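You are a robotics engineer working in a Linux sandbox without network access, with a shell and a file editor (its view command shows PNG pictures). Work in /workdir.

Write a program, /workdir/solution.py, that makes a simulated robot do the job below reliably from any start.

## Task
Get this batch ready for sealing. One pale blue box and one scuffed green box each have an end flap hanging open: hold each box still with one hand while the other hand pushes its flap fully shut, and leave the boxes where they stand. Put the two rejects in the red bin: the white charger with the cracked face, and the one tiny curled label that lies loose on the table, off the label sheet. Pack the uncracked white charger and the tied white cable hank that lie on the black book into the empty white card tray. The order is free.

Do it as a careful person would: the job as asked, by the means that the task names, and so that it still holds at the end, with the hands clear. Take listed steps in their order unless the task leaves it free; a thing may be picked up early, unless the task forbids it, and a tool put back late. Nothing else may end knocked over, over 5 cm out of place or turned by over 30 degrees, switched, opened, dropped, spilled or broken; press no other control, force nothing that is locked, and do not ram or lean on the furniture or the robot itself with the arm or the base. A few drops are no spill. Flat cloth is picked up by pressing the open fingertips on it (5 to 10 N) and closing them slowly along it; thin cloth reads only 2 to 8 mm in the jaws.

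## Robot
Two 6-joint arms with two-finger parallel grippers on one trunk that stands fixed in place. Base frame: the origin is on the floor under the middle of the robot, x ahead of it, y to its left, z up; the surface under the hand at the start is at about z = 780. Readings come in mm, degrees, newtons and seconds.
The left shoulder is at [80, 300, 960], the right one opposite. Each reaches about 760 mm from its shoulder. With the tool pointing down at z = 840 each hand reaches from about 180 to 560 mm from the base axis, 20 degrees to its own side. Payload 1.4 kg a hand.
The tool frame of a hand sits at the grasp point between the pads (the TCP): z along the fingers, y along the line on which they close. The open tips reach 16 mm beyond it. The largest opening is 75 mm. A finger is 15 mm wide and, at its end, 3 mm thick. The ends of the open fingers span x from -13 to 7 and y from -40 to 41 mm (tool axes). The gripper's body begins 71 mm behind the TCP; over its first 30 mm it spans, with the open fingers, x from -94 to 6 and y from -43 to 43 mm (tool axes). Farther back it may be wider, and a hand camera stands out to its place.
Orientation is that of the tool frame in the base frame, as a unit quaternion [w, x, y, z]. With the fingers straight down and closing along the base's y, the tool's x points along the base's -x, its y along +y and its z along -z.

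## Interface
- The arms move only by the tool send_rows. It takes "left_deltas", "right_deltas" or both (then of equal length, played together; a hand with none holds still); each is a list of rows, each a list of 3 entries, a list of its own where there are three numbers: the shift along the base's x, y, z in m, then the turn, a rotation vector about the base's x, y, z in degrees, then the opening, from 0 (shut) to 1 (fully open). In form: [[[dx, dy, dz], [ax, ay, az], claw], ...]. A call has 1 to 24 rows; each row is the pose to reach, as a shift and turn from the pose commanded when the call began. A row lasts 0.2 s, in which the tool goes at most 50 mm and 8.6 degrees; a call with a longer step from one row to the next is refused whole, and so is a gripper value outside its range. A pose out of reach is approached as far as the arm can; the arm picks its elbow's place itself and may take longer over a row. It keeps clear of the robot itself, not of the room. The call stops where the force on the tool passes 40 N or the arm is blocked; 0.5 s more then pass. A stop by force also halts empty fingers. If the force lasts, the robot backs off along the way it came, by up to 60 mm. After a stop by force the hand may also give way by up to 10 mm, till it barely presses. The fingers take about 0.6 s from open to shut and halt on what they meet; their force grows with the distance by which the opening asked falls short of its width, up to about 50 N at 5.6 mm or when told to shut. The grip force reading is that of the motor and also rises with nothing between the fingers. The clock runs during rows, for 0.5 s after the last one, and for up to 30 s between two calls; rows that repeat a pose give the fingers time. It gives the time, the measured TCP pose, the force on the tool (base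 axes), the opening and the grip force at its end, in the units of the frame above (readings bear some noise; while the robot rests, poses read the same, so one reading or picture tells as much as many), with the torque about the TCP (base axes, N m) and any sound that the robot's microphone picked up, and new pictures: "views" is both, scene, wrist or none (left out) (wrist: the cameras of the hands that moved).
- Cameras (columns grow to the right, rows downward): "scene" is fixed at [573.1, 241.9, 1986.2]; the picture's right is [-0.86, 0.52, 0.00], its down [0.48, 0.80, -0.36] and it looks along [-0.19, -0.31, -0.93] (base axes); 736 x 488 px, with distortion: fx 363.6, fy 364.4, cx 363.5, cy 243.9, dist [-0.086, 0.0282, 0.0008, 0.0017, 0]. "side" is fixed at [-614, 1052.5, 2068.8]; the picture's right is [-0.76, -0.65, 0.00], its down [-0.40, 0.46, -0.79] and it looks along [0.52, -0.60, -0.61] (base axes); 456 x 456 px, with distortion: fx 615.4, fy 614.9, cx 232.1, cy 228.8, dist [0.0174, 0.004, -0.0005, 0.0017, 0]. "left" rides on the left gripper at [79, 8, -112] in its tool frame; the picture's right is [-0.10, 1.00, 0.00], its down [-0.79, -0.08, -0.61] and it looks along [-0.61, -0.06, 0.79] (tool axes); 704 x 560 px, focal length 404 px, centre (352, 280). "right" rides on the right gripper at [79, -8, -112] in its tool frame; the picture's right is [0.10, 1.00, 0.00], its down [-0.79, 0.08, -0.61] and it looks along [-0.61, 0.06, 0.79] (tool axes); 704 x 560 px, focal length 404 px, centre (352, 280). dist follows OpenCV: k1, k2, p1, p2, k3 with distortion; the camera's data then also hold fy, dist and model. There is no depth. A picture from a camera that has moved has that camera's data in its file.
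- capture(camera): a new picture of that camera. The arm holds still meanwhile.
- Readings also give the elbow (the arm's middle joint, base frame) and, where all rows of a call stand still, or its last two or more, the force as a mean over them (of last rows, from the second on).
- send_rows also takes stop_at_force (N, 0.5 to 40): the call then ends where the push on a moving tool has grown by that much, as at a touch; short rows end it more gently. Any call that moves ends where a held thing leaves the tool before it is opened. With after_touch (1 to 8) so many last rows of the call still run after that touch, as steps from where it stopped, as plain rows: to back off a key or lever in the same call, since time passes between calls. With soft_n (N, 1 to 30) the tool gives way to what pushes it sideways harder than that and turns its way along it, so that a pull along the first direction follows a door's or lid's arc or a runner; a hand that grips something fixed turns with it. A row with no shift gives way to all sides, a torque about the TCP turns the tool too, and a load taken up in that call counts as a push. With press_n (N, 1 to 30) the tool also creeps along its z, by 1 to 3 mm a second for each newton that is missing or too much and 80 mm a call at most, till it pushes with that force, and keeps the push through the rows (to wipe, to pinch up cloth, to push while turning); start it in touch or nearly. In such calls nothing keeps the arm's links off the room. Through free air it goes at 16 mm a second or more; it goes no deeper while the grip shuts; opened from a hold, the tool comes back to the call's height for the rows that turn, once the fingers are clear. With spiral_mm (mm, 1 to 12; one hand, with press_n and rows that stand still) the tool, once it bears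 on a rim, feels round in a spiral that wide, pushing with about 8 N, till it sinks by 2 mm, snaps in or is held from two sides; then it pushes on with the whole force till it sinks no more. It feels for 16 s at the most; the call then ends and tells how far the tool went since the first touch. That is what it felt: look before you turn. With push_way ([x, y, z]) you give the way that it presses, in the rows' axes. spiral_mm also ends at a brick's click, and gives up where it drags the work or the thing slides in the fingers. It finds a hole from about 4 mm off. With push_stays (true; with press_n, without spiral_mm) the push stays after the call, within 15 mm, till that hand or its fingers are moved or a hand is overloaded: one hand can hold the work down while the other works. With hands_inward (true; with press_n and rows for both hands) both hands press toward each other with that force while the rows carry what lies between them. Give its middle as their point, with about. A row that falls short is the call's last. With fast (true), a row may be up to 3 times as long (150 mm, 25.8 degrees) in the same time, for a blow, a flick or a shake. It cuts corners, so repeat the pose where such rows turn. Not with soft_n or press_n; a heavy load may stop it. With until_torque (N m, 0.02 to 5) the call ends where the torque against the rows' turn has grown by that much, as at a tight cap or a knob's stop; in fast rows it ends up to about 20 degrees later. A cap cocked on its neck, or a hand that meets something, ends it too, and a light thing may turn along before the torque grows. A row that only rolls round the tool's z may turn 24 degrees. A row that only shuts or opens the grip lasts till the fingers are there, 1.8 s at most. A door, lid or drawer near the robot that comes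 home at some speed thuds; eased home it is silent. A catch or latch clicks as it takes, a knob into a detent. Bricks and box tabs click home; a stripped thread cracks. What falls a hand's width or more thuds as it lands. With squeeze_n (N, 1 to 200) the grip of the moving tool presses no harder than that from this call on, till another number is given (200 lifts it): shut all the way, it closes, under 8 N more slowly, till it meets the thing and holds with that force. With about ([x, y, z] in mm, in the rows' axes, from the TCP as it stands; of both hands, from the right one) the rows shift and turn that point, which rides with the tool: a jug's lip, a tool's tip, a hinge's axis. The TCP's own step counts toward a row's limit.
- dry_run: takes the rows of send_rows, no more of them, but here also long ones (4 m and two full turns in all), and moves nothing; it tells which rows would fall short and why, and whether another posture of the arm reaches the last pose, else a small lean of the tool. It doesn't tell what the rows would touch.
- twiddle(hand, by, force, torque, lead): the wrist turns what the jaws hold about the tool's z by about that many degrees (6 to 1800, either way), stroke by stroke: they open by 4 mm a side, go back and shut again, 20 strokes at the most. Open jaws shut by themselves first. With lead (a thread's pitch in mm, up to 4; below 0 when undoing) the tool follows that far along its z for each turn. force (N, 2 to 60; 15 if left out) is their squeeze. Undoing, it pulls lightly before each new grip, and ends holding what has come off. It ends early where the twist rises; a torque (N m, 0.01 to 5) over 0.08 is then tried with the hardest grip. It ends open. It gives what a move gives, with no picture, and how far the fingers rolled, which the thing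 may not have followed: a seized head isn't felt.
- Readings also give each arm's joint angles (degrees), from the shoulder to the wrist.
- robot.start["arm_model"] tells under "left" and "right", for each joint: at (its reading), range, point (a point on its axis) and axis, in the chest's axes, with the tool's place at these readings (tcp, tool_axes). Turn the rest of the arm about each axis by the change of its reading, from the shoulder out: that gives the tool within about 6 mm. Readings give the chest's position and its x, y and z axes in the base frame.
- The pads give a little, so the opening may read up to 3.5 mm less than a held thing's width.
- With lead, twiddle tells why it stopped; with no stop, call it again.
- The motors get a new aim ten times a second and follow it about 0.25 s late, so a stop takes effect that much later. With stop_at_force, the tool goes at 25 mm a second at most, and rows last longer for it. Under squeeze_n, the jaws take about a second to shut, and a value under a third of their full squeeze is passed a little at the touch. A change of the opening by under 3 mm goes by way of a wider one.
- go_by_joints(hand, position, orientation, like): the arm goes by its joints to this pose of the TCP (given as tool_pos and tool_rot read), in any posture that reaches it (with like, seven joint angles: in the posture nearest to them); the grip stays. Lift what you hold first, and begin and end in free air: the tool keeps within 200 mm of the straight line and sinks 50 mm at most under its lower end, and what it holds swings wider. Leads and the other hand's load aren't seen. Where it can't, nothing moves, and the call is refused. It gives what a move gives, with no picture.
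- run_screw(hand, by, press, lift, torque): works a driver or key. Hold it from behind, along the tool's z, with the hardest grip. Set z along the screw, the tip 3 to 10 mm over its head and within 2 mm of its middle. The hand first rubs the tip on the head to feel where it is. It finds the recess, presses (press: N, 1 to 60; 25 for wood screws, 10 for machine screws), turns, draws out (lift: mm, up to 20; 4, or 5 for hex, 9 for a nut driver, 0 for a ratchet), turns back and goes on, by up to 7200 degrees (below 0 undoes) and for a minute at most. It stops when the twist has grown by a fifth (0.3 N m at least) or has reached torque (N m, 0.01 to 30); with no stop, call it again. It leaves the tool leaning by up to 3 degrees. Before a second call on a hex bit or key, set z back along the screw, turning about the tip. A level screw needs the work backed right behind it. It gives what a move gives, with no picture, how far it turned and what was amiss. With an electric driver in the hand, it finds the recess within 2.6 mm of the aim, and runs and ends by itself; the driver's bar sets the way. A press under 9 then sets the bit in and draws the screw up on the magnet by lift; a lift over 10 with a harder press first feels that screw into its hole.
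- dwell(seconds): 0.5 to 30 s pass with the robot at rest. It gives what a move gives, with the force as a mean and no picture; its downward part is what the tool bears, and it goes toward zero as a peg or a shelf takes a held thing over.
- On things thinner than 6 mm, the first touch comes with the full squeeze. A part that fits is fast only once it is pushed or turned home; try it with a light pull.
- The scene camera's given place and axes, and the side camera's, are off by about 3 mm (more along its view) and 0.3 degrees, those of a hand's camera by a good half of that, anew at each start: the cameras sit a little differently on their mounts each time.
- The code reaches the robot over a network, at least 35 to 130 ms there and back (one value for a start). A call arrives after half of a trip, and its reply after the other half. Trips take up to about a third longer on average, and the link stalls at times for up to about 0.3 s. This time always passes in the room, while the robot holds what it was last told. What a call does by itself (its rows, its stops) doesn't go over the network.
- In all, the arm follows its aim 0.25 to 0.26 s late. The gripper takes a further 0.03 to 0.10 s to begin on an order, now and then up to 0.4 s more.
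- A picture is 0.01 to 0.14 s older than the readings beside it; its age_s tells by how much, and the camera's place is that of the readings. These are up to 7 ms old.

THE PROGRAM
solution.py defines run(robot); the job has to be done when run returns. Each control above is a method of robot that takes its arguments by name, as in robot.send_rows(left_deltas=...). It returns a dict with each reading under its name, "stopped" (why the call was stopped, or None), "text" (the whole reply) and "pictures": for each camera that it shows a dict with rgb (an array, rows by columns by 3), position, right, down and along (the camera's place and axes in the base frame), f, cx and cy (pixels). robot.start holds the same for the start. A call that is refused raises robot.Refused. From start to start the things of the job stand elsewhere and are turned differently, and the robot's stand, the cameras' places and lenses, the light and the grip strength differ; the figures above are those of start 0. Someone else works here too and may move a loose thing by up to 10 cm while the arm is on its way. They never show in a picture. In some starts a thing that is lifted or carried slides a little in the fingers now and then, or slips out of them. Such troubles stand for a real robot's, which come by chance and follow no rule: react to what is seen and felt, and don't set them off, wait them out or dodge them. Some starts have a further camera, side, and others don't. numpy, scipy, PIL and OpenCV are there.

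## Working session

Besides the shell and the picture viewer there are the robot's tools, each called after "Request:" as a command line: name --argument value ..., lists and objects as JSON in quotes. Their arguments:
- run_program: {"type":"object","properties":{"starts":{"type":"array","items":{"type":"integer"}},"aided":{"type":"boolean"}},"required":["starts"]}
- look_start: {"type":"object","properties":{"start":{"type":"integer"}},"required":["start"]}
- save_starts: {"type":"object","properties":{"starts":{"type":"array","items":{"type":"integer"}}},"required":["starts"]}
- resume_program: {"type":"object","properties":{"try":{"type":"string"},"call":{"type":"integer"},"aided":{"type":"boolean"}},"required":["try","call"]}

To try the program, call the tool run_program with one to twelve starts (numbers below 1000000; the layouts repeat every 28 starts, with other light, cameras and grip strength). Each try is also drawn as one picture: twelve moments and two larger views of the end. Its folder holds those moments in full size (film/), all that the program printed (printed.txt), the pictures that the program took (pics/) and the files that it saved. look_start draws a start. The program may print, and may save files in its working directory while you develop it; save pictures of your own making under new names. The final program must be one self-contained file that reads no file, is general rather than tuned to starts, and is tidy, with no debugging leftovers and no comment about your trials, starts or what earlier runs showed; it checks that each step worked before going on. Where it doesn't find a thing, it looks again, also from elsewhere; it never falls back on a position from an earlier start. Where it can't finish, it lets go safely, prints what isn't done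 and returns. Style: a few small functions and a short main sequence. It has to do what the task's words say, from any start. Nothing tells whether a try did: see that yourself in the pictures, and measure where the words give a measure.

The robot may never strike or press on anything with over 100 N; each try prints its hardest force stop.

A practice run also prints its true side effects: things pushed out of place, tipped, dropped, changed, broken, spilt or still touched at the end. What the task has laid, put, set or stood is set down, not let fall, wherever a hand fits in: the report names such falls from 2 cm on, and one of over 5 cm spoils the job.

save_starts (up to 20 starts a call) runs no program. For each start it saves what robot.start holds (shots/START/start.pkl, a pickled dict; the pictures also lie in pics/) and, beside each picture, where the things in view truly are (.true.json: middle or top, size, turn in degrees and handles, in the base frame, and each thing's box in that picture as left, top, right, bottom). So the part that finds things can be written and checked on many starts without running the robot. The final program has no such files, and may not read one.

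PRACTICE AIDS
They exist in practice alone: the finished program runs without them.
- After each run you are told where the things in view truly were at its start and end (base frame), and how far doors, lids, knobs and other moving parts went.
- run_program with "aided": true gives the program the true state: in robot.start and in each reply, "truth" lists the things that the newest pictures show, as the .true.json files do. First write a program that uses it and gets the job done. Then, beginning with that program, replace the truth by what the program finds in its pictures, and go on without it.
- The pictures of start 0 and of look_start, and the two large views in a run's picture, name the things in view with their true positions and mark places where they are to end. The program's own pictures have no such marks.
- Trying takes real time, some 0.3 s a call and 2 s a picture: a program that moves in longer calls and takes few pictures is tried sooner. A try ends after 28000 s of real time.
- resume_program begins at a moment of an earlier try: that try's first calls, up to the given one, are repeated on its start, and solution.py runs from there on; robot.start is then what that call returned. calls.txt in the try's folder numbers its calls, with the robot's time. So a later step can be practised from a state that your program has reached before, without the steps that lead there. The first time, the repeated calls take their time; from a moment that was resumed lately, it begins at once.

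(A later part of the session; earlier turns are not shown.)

```bash
cd /workdir/src; wc -l *.py; cat a_geo.py b_vis.py c_est.py
```

```text
  269 a_geo.py
  196 b_vis.py
  224 c_est.py
  283 d_plan.py
  157 e_arm.py
  145 f_find.py
  217 g_job.py
 1491 total
"""Shuts two box flaps, bins two rejects and packs a tray.

Lengths are in mm and angles in degrees. A pose is a pair (position, rotation matrix); a
thing's place is (x, y, yaw). Things are found by matching block models to the pictures, and
the same matches correct the arms' readings, so all plans are made in true poses.
"""
import copy
import itertools
from collections import namedtuple
from contextlib import suppress
from functools import partial

import cv2
import numpy as np
from scipy.ndimage import gaussian_filter
from scipy.spatial import cKDTree
from scipy.spatial.transform import Rotation

TABLE = 780.
UP = np.array([0., 0., 1.])
SIDE = {'left': 1, 'right': -1}


class Trouble(Exception):
    """A step did not work; its job may be tried again."""


# ---------------------------------------------------------------- geometry

def rot(axes, *angles):
    """Rotation matrices for turns about successive, moving axes."""
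    angles = np.stack(np.broadcast_arrays(*angles), -1).astype(float)
    matrices = Rotation.from_euler(axes.upper(), angles.reshape(-1, len(axes)), degrees=True)
    return matrices.as_matrix().reshape(angles.shape[:-1] + (3, 3))


def turn(vector):
    return Rotation.from_rotvec(vector, degrees=True).as_matrix()


def inverse(axes):
    return np.swapaxes(axes, -1, -2)


def turn_between(a, b):
    return Rotation.from_matrix(b @ inverse(a)).as_rotvec(degrees=True)


def apply(matrices, vectors):
    return (matrices @ np.asarray(vectors, float)[..., None])[..., 0]


def wrap(angle, period=360):
    return (angle + period / 2) % period - period / 2


def norm(vectors):
    return np.linalg.norm(vectors, axis=-1)


def grid(*axes):
    return np.stack(np.meshgrid(*axes, indexing='ij'), -1).reshape(-1, len(axes)).astype(float)


def span(limit, step):
    count = int(limit / step + 1e-6)
    return np.arange(-count, count + 1) * float(step)


def azimuth(vector):
    return np.degrees(np.arctan2(vector[..., 1], vector[..., 0]))


# ---------------------------------------------------------------- the things, as blocks

# Tones are (brightness, blueness, redness). A colour gives weights under which it stands out
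# by about 1, its tone beside the table's, and how far that tone may stray.
WHITE = (.9, 1.5, 0), (.6, .21, -.05), (1.1, .2, .2)
BLACK = (-.5, 3.2, 0), (-.5, .23, -.06), (.7, .2, .2)
BLUE = (.25, 1.25, -1.9), (.6, .35, -.2), (1.5, .25, .15)
GREEN = (.2, -1.3, -1.5), (.3, -.42, -.26), (1.5, .35, .2)
RED = (0, 0, 1.3), (-.3, -.2, .8), (1.5, .5, .5)
PINK = (-.7, 0, 2.5), (0, .1, .25), (1.5, .4, .4)

Block = namedtuple('Block', 'centre half axes colour dip rounding', defaults=[0, .01])
Flap = namedtuple('Flap', 'hinge length sense colour tab')


def block(x, y, z, colour=None, hinge=(0, 0, 0), angle=0):
    """A block over the given ranges (one number: from -n to n), turned about a hinge along x."""
    low, high = np.array([(-r, r) if np.isscalar(r) else r for r in (x, y, z)], float).T
    axes = rot('x', angle)
    return Block(hinge + axes @ ((low + high) / 2), (high - low) / 2, axes, colour)


def placed(blocks, place, base=TABLE):
    axes = rot('z', place[2])
    return [b._replace(centre=axes @ b.centre + (*place[:2], base), axes=axes @ b.axes) for b in blocks]


def strand(a, b):
    return placed([block(norm(b - a) / 2, 2, (2, 14), WHITE)], (*(a + b) / 2, azimuth(b - a)), 0)[0]


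def label_half(sense, angle):
    def piece(x, y, colour):
        return block(x, sorted(sense * np.array(y)), 0, colour, (0, 0, 0), angle)
    return [piece(6, (0, 9), WHITE), piece(5, (7, 8), PINK),
            piece((-5, -4), (0, 8), PINK), piece((4, 5), (0, 8), PINK)]


CHARGER = block(22.8, 25.7, (.2, 25.8), WHITE)._replace(rounding=5)
PINS = block(10.5, 44, (12, 14))
BIN_WALLS = [block(72, (-114, 110), (0, 4)), block(74, (104, 114), (0, 125)), block(72, (-114, -110), (0, 65)),
             *[block(x, (-115, 110), (0, 125)) for x in ((-74, -70), (70, 74))],
             *[block(x, (-117, -112), (0, 125)) for x in ((-74, -58), (58, 74))]]
SHAPES = {
    'blue box': [block(41.5, 66.5, (0, 61), BLUE)],
    'green box': [block(58.5, 75.5, (1.5, 35), GREEN), block(58.5, (-44.5, -4.5), (35, 35), WHITE)],
    'blue stack': [block(89, 67, (0, 122), BLUE)],
    'green stack': [block(58.5, 75.5, (0, 72), GREEN)],
    'book': [block(74.4, 105.2, (1.5, 12.6), BLACK)],
    'tray': [block(54.5, 61, (0, 27), WHITE)],
    'bin': [block(73, 115, (0, 125), RED)._replace(dip=60)],
    'charger': [CHARGER],
    'cracked charger': [CHARGER],
    'hank': [strand(side * a, side * b) for side in grid((-1, 1), (-1, 1))
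             for a, b in (((6, 6), (9.7, 25)), ((9.7, 25), (2.5, 42)))],
    'label': label_half(1, 0) + label_half(-1, -64),
}
FLAPS = {'blue box': Flap((0, -66.5, 0), 60, 1, WHITE, 13),
         'green box': Flap((0, -75.5, 34.5), 33.7, -1, GREEN, 0)}
HANGING = 50.
GRIP_WIDTH = {'charger': 46, 'cracked charger': 46, 'hank': 18, 'label': 12}
SUPPORTS = {'book': 13, 'tray': 2, 'bin': 4}
# What the hands keep clear of, where that differs from what the cameras see.
SOLIDS = {
    'blue stack': [block(99, 77, (0, 125))],
    'green stack': [block(67, 84, (0, 76))],
    'book': [block(75, 105, (-20, 8))],
    'tray': [block(x, 67, (-20, 27)) for x in ((-60, -52), (52, 60))]
            + [block(60, y, (-20, 27)) for y in ((-67, -59), (59, 67))],
    'bin': [wall._replace(half=wall.half + (3, 3, 0)) for wall in BIN_WALLS[1:]],
    'charger': [CHARGER, PINS],
    'cracked charger': [CHARGER, PINS],
    'hank': [block(11, 43, (1, 15))],
    'label': [],
}
ROOM = [block(2000, 2000, (0, TABLE - 5)), block((-100, 180), 430, (TABLE, 900))]


def shape(name, flap_angle=HANGING):
    if name not in FLAPS or flap_angle < 1:
        return SHAPES[name]
    hinge, length, sense, colour, tab = FLAPS[name]
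    half, hung = SHAPES[name][0].half[0] - 1.5, (colour, hinge, sense * flap_angle)
    flap = [block(half, .3, sorted((0, sense * length)), *hung)]
    return SHAPES[name] + flap + [block(half - 2, (0, tab), (length, length), *hung)] * (tab > 0)


def size(name):
    """Half width, half length and height of a thing."""
    return np.max([abs(b.centre) + abs(b.axes) @ b.half for b in SHAPES[name]], 0)


def distance(points, b):
    """Signed distance of points from a block."""
    over = abs((points - b.centre) @ b.axes) - b.half
    return norm(np.maximum(over, 0)) + np.minimum(over.max(-1), 0)


def edges(b, spacing):
    """Short pieces of a block's edges: middle, half of the piece, and the two faces' normals."""
    pieces = []
    for k, s, t in itertools.product(range(3), (-1, 1), (-1, 1)):
        along, one, two = np.roll(np.eye(3), -k, 0) * [[1], [s], [t]]
        count = int(np.ceil(2 * b.half[k] / spacing)) if b.half[k] > 2 else 0
        for i in range(count):
            middle = (one + two + along * ((2 * i + 1) / count - 1)) * b.half
            middle[2] -= b.dip * ((k, s, t) == (0, -1, 1))
            pieces.append((middle, along * b.half / count, one, two))
    return np.array(pieces).transpose(1, 0, 2)


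def hidden(points, eye, b):
    """Whether a block lies between the eye and each point."""
    start = (eye - b.centre) @ b.axes
    ray = (points - eye) @ b.axes + 1e-9
    cuts = (np.array([-1, 1])[:, None, None] * np.maximum(b.half - 1, .01) - start) / ray
    enter, leave = cuts.min(0).max(-1), cuts.max(0).min(-1)
    return (enter < leave) & (enter < .99) & (leave > 0)


# ---------------------------------------------------------------- the arms

DOWN = np.diag([-1., 1., -1.])
WRIST = np.array([-44.2, 0., -166.1])
TIP = np.array([2., 0., 16.])
UPPER_ARM, FOREARM, NECK = 264., 252.2, 74.


def root(hand):
    return np.array([60., 300. * SIDE[hand], 960.])


def facing(heading, tilt=0, lean=0):
    """The tool's axes when it points down, is tilted toward a heading and leans along its jaws."""
    return rot('zxy', heading, lean, -np.asarray(tilt)) @ DOWN


def arm_coords(hand, position, axes):
    """The wrist's bearing, radius and height, then its pitch, yaw and roll."""
    wrist = position + axes @ WRIST - root(hand)
    bearing = azimuth(wrist)
    angles = Rotation.from_matrix(rot('z', -bearing) @ axes @ DOWN).as_euler('YXZ', degrees=True)
    return np.concatenate([np.stack([bearing, norm(wrist[..., :2]), wrist[..., 2]], -1),
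                           angles * (-1, 1, 1)], -1)


def arm_pose(hand, coords):
    bearing, radius, height, pitch, yaw, roll = np.asarray(coords, float).T
    axes = rot('z', bearing) @ rot('yxz', -pitch, yaw, roll) @ DOWN
    wrist = apply(rot('z', bearing), np.stack([radius, 0 * radius, height], -1))
    return root(hand) + wrist - axes @ WRIST, axes


def arm_plane(coords):
    """Distance from shoulder to neck, and the slopes of upper arm and forearm from upright."""
    pitch = np.radians(coords[..., 3])
    out, up = coords[..., 1] - 20 - NECK * np.sin(pitch), coords[..., 2] + NECK * np.cos(pitch)
    reach = np.hypot(out, up)
    bend = np.arccos(np.clip((reach ** 2 - UPPER_ARM ** 2 - FOREARM ** 2) / (2 * UPPER_ARM * FOREARM), -1, 1))
    upper = np.arctan2(out, up) - np.arctan2(FOREARM * np.sin(bend), UPPER_ARM + FOREARM * np.cos(bend))
    return reach, np.degrees(upper), np.degrees(upper + bend)


def slack(coords):
    """How far, in degrees or mm, the arm stays from its nearest limit."""
    reach, upper, fore = arm_plane(coords)
    return np.min([512 - reach, 150 - (fore - upper), 87 - abs(166.2 - coords[..., 3] - fore),
                   85 - abs(coords[..., 4]), 116 - abs(coords[..., 5]), 110 - abs(coords[..., 0])], 0)


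def joint_lines(hand, position, axes):
    """A point on each joint's axis, and that axis, from the shoulder out."""
    coords = arm_coords(hand, position, axes)
    plane = rot('z', coords[..., 0])
    neck = plane @ rot('y', -coords[..., 3])
    shoulder, wrist = root(hand) + 20 * plane[..., 0], position + axes @ WRIST
    elbow = shoulder + UPPER_ARM * (plane @ rot('y', arm_plane(coords)[1]))[..., 2]
    return [(root(hand), UP), (shoulder, plane[..., 1]), (elbow, plane[..., 1]),
            (wrist + NECK * neck[..., 2], plane[..., 1]), (wrist, neck[..., 0]), (wrist, axes[..., 2])]


def finger_sections(depths):
    """Rear edge, front edge and thickness of a finger at these depths along the tool's z."""
    return zip(depths, np.interp(depths, (-55, -25, 0, 16), (-95, -44, -18, -4)),
               np.full(len(depths), 6.), np.interp(depths, (-55, -25, -3, 16), (26, 15.5, 6.5, 3.3)))


def hand_hulls(width):
    """Corners of the convex parts of the hand that its own camera sees."""
    fingers = [np.array([(x, side * (width / 2 + y), z) for z, *xs, thick in finger_sections(depths)
                         for x in xs for y in (0, thick)])
               for depths in ((17, -10), (-10, -55)) for side in (-1, 1)]
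    return fingers + [grid((-95, 6), (-width / 2 - 26, width / 2 + 26), (-55, -70)),
                      grid((-95, 7), (-46, 46), (-62, -100))]


# ---------------------------------------------------------------- pictures

class Picture:
    """A picture as (brightness, blueness, redness) with its camera's pose and lens."""

    def __init__(self, data):
        self.position = np.array(data['position'], float)
        self.axes = np.array([data[k] for k in ('right', 'down', 'along')], float).T
        self.focal = np.array([data['f'], data.get('fy', data['f'])])
        self.centre = np.array([data['cx'], data['cy']])
        self.dist = data.get('dist', np.zeros(5))
        red, green, blue = np.log(data['rgb'].astype(np.float32) + 10).transpose(2, 0, 1)
        tones = np.dstack([(red + green + blue) / 3, blue - (red + green) / 2, red - green])
        self.tones = cv2.GaussianBlur(tones, (0, 0), .6)

    def project(self, points):
        seen = (points - self.position) @ self.axes
        depth = np.maximum(seen[..., 2], 1e-3)
        x, y = np.clip(seen[..., 0] / depth, -2, 2), np.clip(seen[..., 1] / depth, -2, 2)
        k1, k2, p1, p2, k3 = self.dist
        r = x * x + y * y
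        gain = 1 + r * (k1 + r * (k2 + r * k3)) + 2 * (p1 * y + p2 * x)
        return self.centre + self.focal * np.stack([x * gain + p2 * r, y * gain + p1 * r], -1)

    def sample(self, pixels):
        """Tones at these pixels; nan where the picture shows nothing."""
        flat = pixels.reshape(-1, 2).astype(np.float32) - .5
        sheet = np.resize(flat, (len(flat) // 2048 + 1, 2048, 2))
        tones = cv2.remap(self.tones, sheet, None, cv2.INTER_LINEAR, borderValue=(np.nan,) * 3)
        return tones.reshape(-1, 3)[:len(flat)].reshape(pixels.shape[:-1] + (3,))

    def at(self, points):
        return self.sample(self.project(points))

    def blank(self, points, margin):
        """Blanks out the part of the picture that these points cover."""
        hull = cv2.convexHull(self.project(points).astype(np.int32))
        mask = cv2.fillConvexPoly(np.zeros(self.tones.shape[:2], np.uint8), hull, 1)
        self.tones[cv2.polylines(mask, [hull], True, 1, 2 * margin) > 0] = np.nan

    def pixel_size(self, point):
        return norm(point - self.position) / self.focal[0]


def table_tone(pictures):
    """The tone that bare table has in these pictures of one camera."""
    points = grid(np.arange(300, 900, 8), span(450, 8), [TABLE])
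    tones = np.concatenate([picture.at(points) for picture in pictures])
    tones = tones[np.isfinite(tones[:, 0])]
    return np.median(tones[tones[:, 1] < np.percentile(tones[:, 1], 60)], 0)


def match(tones, colour):
    return np.exp(-(((tones - colour[..., 1, :]) / colour[..., 2, :]) ** 2).sum(-1))


def probes(blocks, gap):
    """Points just inside and outside the blocks' free edges, normals as long as the rounding, colour."""
    found = []
    for b in blocks:
        middle, piece, one, two = edges(b, np.sqrt(blocks[0].half[:2].max()) * 2)
        keep = abs(piece @ b.axes[2]) < .99 * norm(piece)
        for other in blocks:
            if not np.allclose(other.axes, b.axes):
                keep &= distance(middle @ b.axes.T + b.centre, other) > other.half[0] / 20
        inner = middle - (one + two) * np.minimum(gap, b.half)
        outer = middle + (one + two) * gap
        turned = np.stack([inner, outer, one * b.rounding, two * b.rounding], 1) @ b.axes.T
        turned[:, :2] += b.centre
        found.append(np.concatenate([turned, np.tile(b.colour, (len(middle), 1, 1))], 1)[keep])
    return np.concatenate(found)


def likeness(picture, pairs, places, base):
    """How well, up to 1, the outline of a thing shows at each of these places."""
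    (inner, outer, one, two), colour = pairs[:, :4].transpose(1, 0, 2), pairs[:, 4:]
    axes = rot('z', places[:, 2])
    origin = np.c_[places[:, :2], np.broadcast_to(base, len(places))][:, None]
    sight = (picture.position - origin) @ axes - (inner + outer) / 2
    a, b = ((sight * normal).sum(-1, keepdims=True) for normal in (one, two))
< truncated lines 359-397 >
...one)

    def blurred(width):
        weight = gaussian_filter(shown.astype(float), width / step)
        return gaussian_filter(np.nan_to_num(tone), width / step) / np.maximum(weight, .05)

    width = np.sqrt(size(name)[:2].prod())
    return points[np.argsort((blurred(1.5 * width) - blurred(.5 * width)).ravel()), :2]


def locate(picture, name, area, base, flap_angle, allowed):
    """The best place for a thing in an area, and its likeness there."""
    blocks, radius = shape(name, flap_angle), norm(size(name)[:2])
    finest = picture.pixel_size(np.r_[area.mean(0)[:2], TABLE])
    gap = max(np.sqrt(size(name)[:2].min()) * .9, finest)

    def score(places):
        return np.where(inside(area, places), likeness(picture, pairs, places, base(places)), -1)

    middles = spots(picture, name, area, base, gap)
    middles = middles[allowed(middles)][:600]
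    yaws = ticks(area, gap, gap, np.degrees(1.5 * gap / radius))[2]
    places = np.c_[np.repeat(middles, len(yaws), 0), np.tile(yaws, len(middles))]
    if not len(places):
        return area.mean(0), 0
    pairs = probes(blocks, gap)
    scores = np.concatenate([score(part) for part in np.array_split(places, len(places) // 2000 + 1)])
    seeds = places[np.argsort(-scores)[:300]]
    for count, part in ((100, .6), (30, .35), (8, .2), (1, .1)):
        pairs = probes(blocks, max(gap * part, finest))
        seeds, scores = climb(score, seeds, np.array([1, 1, np.degrees(1 / radius)]) * gap * part * .7)
        distinct = np.sort(np.unique((seeds / (gap, gap, 30)).round(), axis=0, return_index=True)[1])
        seeds, scores = seeds[distinct[:count]], scores[distinct[:count]]
    return seeds[0], scores[0]


def locate_bin(picture, area):
    """The place in an area at which the bin's walls cover just what is red, and how well they do."""
    xs, ys = ticks(area + [[-300], [300]], 4, 4)
    points = grid(xs, ys, [TABLE + 60])
    red = np.nan_to_num(np.clip((picture.at(points)[:, 2] - .3) * 8, -1, 1))
    walls = np.array([b.centre + b.half * grid(*[(-1, 1)] * 3) for b in BIN_WALLS])

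    def cover(place):
        rays = walls @ rot('z', place[2]).T + (*place[:2], TABLE) - picture.position
        cast = picture.position + rays * (TABLE + 60 - picture.position[2]) / np.minimum(rays[..., 2:], -5)
        mask = np.zeros((len(xs), len(ys)), np.uint8)
        for wall in ((cast - points[0])[..., 1::-1] * 4).astype(np.int32, order='C'):
            cv2.fillConvexPoly(mask, cv2.convexHull(wall), 1, shift=4)
        return red[mask.ravel() > 0].sum() / max(red[red > 0].sum(), 1000)

    def score(places):
        return np.array([cover(place) if inside(area, place) else -1 for place in places])

    x, y = np.median(points[red == red.max(), :2], 0)
    seeds = np.unique(np.clip(grid(x + span(50, 50), y + span(50, 50), ticks(area, 4, 4, 20)[2]), *area), axis=0)
    seeds = seeds[np.argsort(-score(seeds))]
    for step, count in ((16, 12), (8, 6), (4, 3), (2, 2)):
        seeds, scores = climb(score, seeds[:count], np.array([1, 1, .5]) * step)
    return seeds[0], scores[0]


def specks(picture, area):
    """Small pale spots on bare table, the clearest first."""
    points = grid(*ticks(area, 2, 2), [TABLE + 2])
    pale = np.nan_to_num(picture.at(points) @ (1, 1, 1))
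    points, pale = points[pale > .1], pale[pale > .1]
    for offset in apply(rot('z', np.arange(0, 360, 30)), (16, 0, 0)):
        around = np.nan_to_num(picture.at(points + offset), nan=1)
        keep = (pale - around @ (1, 1, 1) > .15) & (norm(around[:, 1:]) < .13)
        points, pale = points[keep], pale[keep]
    found = []
    for point in points[np.argsort(-pale), :2]:
        if all(norm(point - other) > 20 for other in found):
            found.append(point)
    return found


# ---------------------------------------------------------------- what is known

LANDMARKS = ('blue box', 'green box', 'book', 'tray', 'bin')
# Spread of an arm's errors: joint offsets, shift and tilt of its base, then a turn and a shift
# that hold only near the present pose.
ARM_SPREAD = (2, 2, 2, 2.5, 2.5, 3.5, 8, 8, 6, .5, .5, .3, .3, .3, 1.2, 1.2, 1.2)
SCENE_SPREAD = (.3, .3, .3, 3, 3, 5)
# Edges of an open finger, with y counted from its pad.
FINGER_EDGES = np.array([[(5.1, 3.5, 15), (5.1, 5.9, 2.3)], [(5.1, 6.5, -2.7), (4.1, 11.7, -16.7)],
                         [(4.1, 15.4, -24.7), (4.1, 21.2, -38.7)], [(-5.9, .5, 16.3), (-15.9, .3, 4.3)],
                         [(-18.9, .5, 1.3), (-35.9, 1.8, -15.7)]])
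RACK_EDGES = np.array([[(4.1, -30, -62.4), (4.1, -20, -62.4)], [(4.1, -35.1, -66.7), (4.1, -35.2, -71.7)]])


def outline(name):
    """Five points on each short piece of a thing's edges."""
    middle, piece = np.concatenate([edges(b, 20)[:2] + [[b.centre], [0 * UP]] for b in SHAPES[name]], 1)
    distinct = np.unique((middle / 3).round(), axis=0, return_index=True)[1]
    return np.linspace(middle - .8 * piece, middle + .8 * piece, 5, axis=1)[distinct]


OUTLINES = {name: outline(name) for name in LANDMARKS}


def corrected(hand, pose, error):
    """The true pose of a hand that reads this pose."""
    position, axes = pose
    lines = [(root(hand), np.r_[error[9:11], 0])]
    lines += [(point, axis * angle) for (point, axis), angle in zip(joint_lines(hand, *pose), error)]
    for point, vector in reversed(lines):
        spin = turn(vector)
        position, axes = point + apply(spin, position - point), spin @ axes
    return position + error[6:9] + error[14:17], turn(error[11:14]) @ axes


def across(pixels):
    """Unit normals, in the picture, of pieces of edge."""
    along = pixels[..., -1, :] - pixels[..., 0, :]
    return (along[..., ::-1] * (-1, 1) / (norm(along)[..., None] + 1e-9))[..., None, :]


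def edge_strength(picture, pixels, gap):
    normal = across(pixels) * gap
    step = (picture.sample(pixels + normal) - picture.sample(pixels - normal)).mean(-2)
    return norm(step * (1, 2, 2))


def mount_shift(hand, picture):
    """How far a hand's camera sits from its given place, by a picture of its open fingers."""
    side = SIDE[hand]
    ends = np.concatenate([(FINGER_EDGES + (0, 37.5, 0)) * (1, s, 1) for s in (-1, 1)]
                          + [(RACK_EDGES + (0, 37.5, 0)) * (1, side, 1)])
    points = np.linspace(ends[:, 0], ends[:, 1], 6, axis=1)

    def score(shifts):
        strength = edge_strength(picture, picture.project(points - shifts[:, None, None]), gap)
        return np.nan_to_num(strength / (strength + .3)).sum(1) - .004 * norm(shifts) ** 2

    seeds = grid(*[span(4, 2)] * 3)
    for step, gap, count in ((1, 4, 20), (.4, 2, 5), (.15, 1.2, 1)):
        seeds = climb(score, seeds, np.full(3, step))[0][:count]
    return seeds[0]


class World:
    """The places of things and the errors of arms and scene camera, in one Kalman filter."""

    def __init__(self):
        spreads = {'left': ARM_SPREAD, 'right': ARM_SPREAD, 'scene': SCENE_SPREAD,
                   **dict.fromkeys(LANDMARKS, (12, 12, 4))}
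        ends = np.cumsum([len(s) for s in spreads.values()])
        self.slot = {name: np.arange(end - len(s), end) for (name, s), end in zip(spreads.items(), ends)}
        self.spread = np.concatenate(list(spreads.values()))
        self.state, self.cov = np.zeros(ends[-1]), np.diag(self.spread ** 2)
        self.places, self.bases = {}, {}
        self.flaps = dict.fromkeys(FLAPS, HANGING)

    def forget(self, index, keep=0.):
        """Lets entries of the state lose part or all of their certainty."""
        self.cov[index] *= keep
        self.cov[:, index] *= keep
        self.cov[index, index] += (1 - keep ** 2) * self.spread[index] ** 2

    def arm_moved(self, hand, before, after):
        way = norm(after[0] - before[0]) / 200 + norm(turn_between(before[1], after[1])) / 50
        self.state[self.slot[hand][11:]] *= np.exp(-way)
        self.forget(self.slot[hand][11:], np.exp(-way))

    def put(self, name, place):
        """Notes a thing's place. What lies on it or in it goes along."""
        for other in list(GRIP_WIDTH) * (name in SUPPORTS):
            if self.holds(name, other):
                spin = place[2] - self.places[name][2]
                self.places[other] = place + rot('z', spin) @ (self.places[other] - self.places[name])
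        self.places[name] = np.array(place)
        self.bases[name] = self.support(name, np.array([place]))[0]
        if name in LANDMARKS:
            self.state[self.slot[name]] = place
            self.forget(self.slot[name])

    def point(self, name, local=(0, 0, 0)):
        """A point of a thing, given in its own axes."""
        x, y, yaw = self.places[name]
        return np.asarray(local) @ rot('z', yaw).T + (x, y, self.bases[name])

    def blocks(self, name):
        return placed(shape(name, self.flaps.get(name, 0)), self.places[name], self.bases[name])

    def beside(self, name, points):
        """How far points lie beside a thing, seen from above; below 0 over it."""
        gaps = np.full(len(points), np.inf)
        for b in self.blocks(name) if name in self.places else ():
            gaps = np.minimum(gaps, distance(np.c_[points[:, :2], np.full(len(points), b.centre[2])], b))
        return gaps

    def holds(self, container, name):
        return name in self.places and self.beside(container, self.places[name][None])[0] < 0

    def support(self, name, points):
        """The height of what a thing would lie on at these points. Over an edge it lies aslant."""
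        return TABLE + sum(rise * np.clip(1 - (self.beside(under, points) - 4) / size(name)[0], 0, 1)
                           for under, rise in SUPPORTS.items() if name in GRIP_WIDTH) + 0 * points[:, 0]

    def obstacles(self):
        """Blocks to stay clear of. What the fingertips may come down on is set a little lower."""
        found = ROOM
        for name, place in self.places.items():
            blocks = SOLIDS.get(name, shape(name, self.flaps.get(name, 0)))
            found = found + placed(blocks, place, self.bases[name])
        return found

    def true_pose(self, hand, reading):
        return corrected(hand, reading, self.state[self.slot[hand]])

    def reading(self, hand, pose):
        """What a hand reads in a true pose."""
        position, axes = pose
        for _ in range(3):
            reached = self.true_pose(hand, (position, axes))
            position, axes = position + pose[0] - reached[0], pose[1] @ inverse(reached[1]) @ axes
        return position, axes

    def visible_edges(self, picture):
        """For each landmark, the pieces of edge that the picture should show."""
        everything = [b for name in self.places for b in self.blocks(name)]
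        pieces = {}
        for name in (n for n in LANDMARKS if n in self.places):
            points = self.point(name, OUTLINES[name])
            pixels = picture.project(points)
            shown = np.isfinite(picture.sample(pixels)).all((1, 2)) & (norm(pixels[:, 0] - pixels[:, 4]) > 3)
            shown &= (points[:, 2] - picture.position) @ picture.axes[:, 2] > 30
            shown &= ~np.any([hidden(points[:, 2], picture.position, b) for b in everything], 0)
            pieces[name] = OUTLINES[name][shown]
        return pieces

    def observe(self, picture, camera, aim):
        """Matches the landmarks' edges in a picture. aim gives its camera's pose for an error."""
        def pixels(state):
            picture.position, picture.axes = aim(state[self.slot[camera]])
            points = [np.zeros((0, 5, 3))]
            for name, local in pieces.items():
                x, y, yaw = state[self.slot[name]]
                points.append(local @ rot('z', yaw).T + (x, y, TABLE))
            return picture.project(np.concatenate(points))

        def slopes(state):
            result, here = np.zeros((len(pixels(state)), 2, len(state))), pixels(state)[:, 2]
            for i in np.concatenate([self.slot[name] for name in (camera,) + LANDMARKS]):
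                result[..., i] = (pixels(state + 1e-3 * (np.arange(len(state)) == i))[:, 2] - here) / 1e-3
            return result

        state, share = self.state, 0
        for stage in range(3):
            picture.position, picture.axes = aim(state[self.slot[camera]])
            pieces = self.visible_edges(picture)
            if len(pixels(state)) < 8:
                break
            slope = slopes(state)
            if stage == 0:
                spread = np.median(np.sqrt(np.einsum('nij,jk,nik->n', slope, self.cov, slope)))
                if spread > 6:
                    state = state + rough_fit(picture, pixels(state), slope, self.cov, spread)
                continue
            for reach in ((min(2 * spread + 3, 10), 5), (4, 3))[stage - 1]:
                state, cov, share = self.fine_fit(picture, pixels(state), slope, state, reach)
        if share > .4:
            self.state, self.cov = state, cov
            self.places.update({n: state[self.slot[n]] for n in LANDMARKS if n in self.places})
        picture.position, picture.axes = aim(self.state[self.slot[camera]])
        return share > .4

    def fine_fit(self, picture, pixels, slope, state, reach):
        """One robust filter step toward the strongest edges within reach; also the share that fits."""
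        offsets, normal = span(reach, .25), across(pixels)
        strength = np.nan_to_num(edge_strength(picture, pixels + offsets[:, None, None, None] * normal, 1))
        best = (strength * np.exp(-.5 * (offsets[:, None] / reach) ** 2)).argmax(0)
        trust = strength.max(0) ** 2 / (strength.max(0) ** 2 + .02)
        slope = (normal @ slope)[:, 0]
        wanted = offsets[best] + slope @ (state - self.state)
        for _ in range(4):
            miss = wanted - slope @ (state - self.state)
            weight = .5 * trust / (1 + (3 * miss / reach) ** 2)
            cov = np.linalg.inv(np.linalg.inv(self.cov) + slope.T @ (slope * weight[:, None]))
            state = self.state + cov @ slope.T @ (weight * wanted)
        return state, (cov + cov.T) / 2, np.mean((abs(miss) < 1.5) & (trust > .3))


def rough_fit(picture, pixels, slope, cov, spread):
    """The change of state, among random ones, that lays the most pieces on edges."""
    scale = np.linalg.cholesky(cov)
    modes = scale @ np.linalg.svd(slope.reshape(-1, len(cov)) @ scale, full_matrices=False)[2][:6].T
    rng = np.random.default_rng(0)
    draws = rng.normal(size=(12000, 6)) * 1.3
    for gap in (8, 5, 3):
        scores = []
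        for part in np.array_split(draws, len(draws) // 1000):
            shifts = np.einsum('nij,dj->dni', slope @ modes, part)[:, :, None]
            strength = edge_strength(picture, pixels[:, ::4] + shifts, gap)
            scores.append(np.nan_to_num(strength / (strength + .3), nan=.25).sum(1) - .15 * norm(part) ** 2)
        best = draws[np.argsort(-np.concatenate(scores))[:40]]
        draws = np.r_[best, np.repeat(best, 100, 0) + rng.normal(size=(4000, 6)) * min(gap / spread, .5)]
    return modes @ best[0]
```

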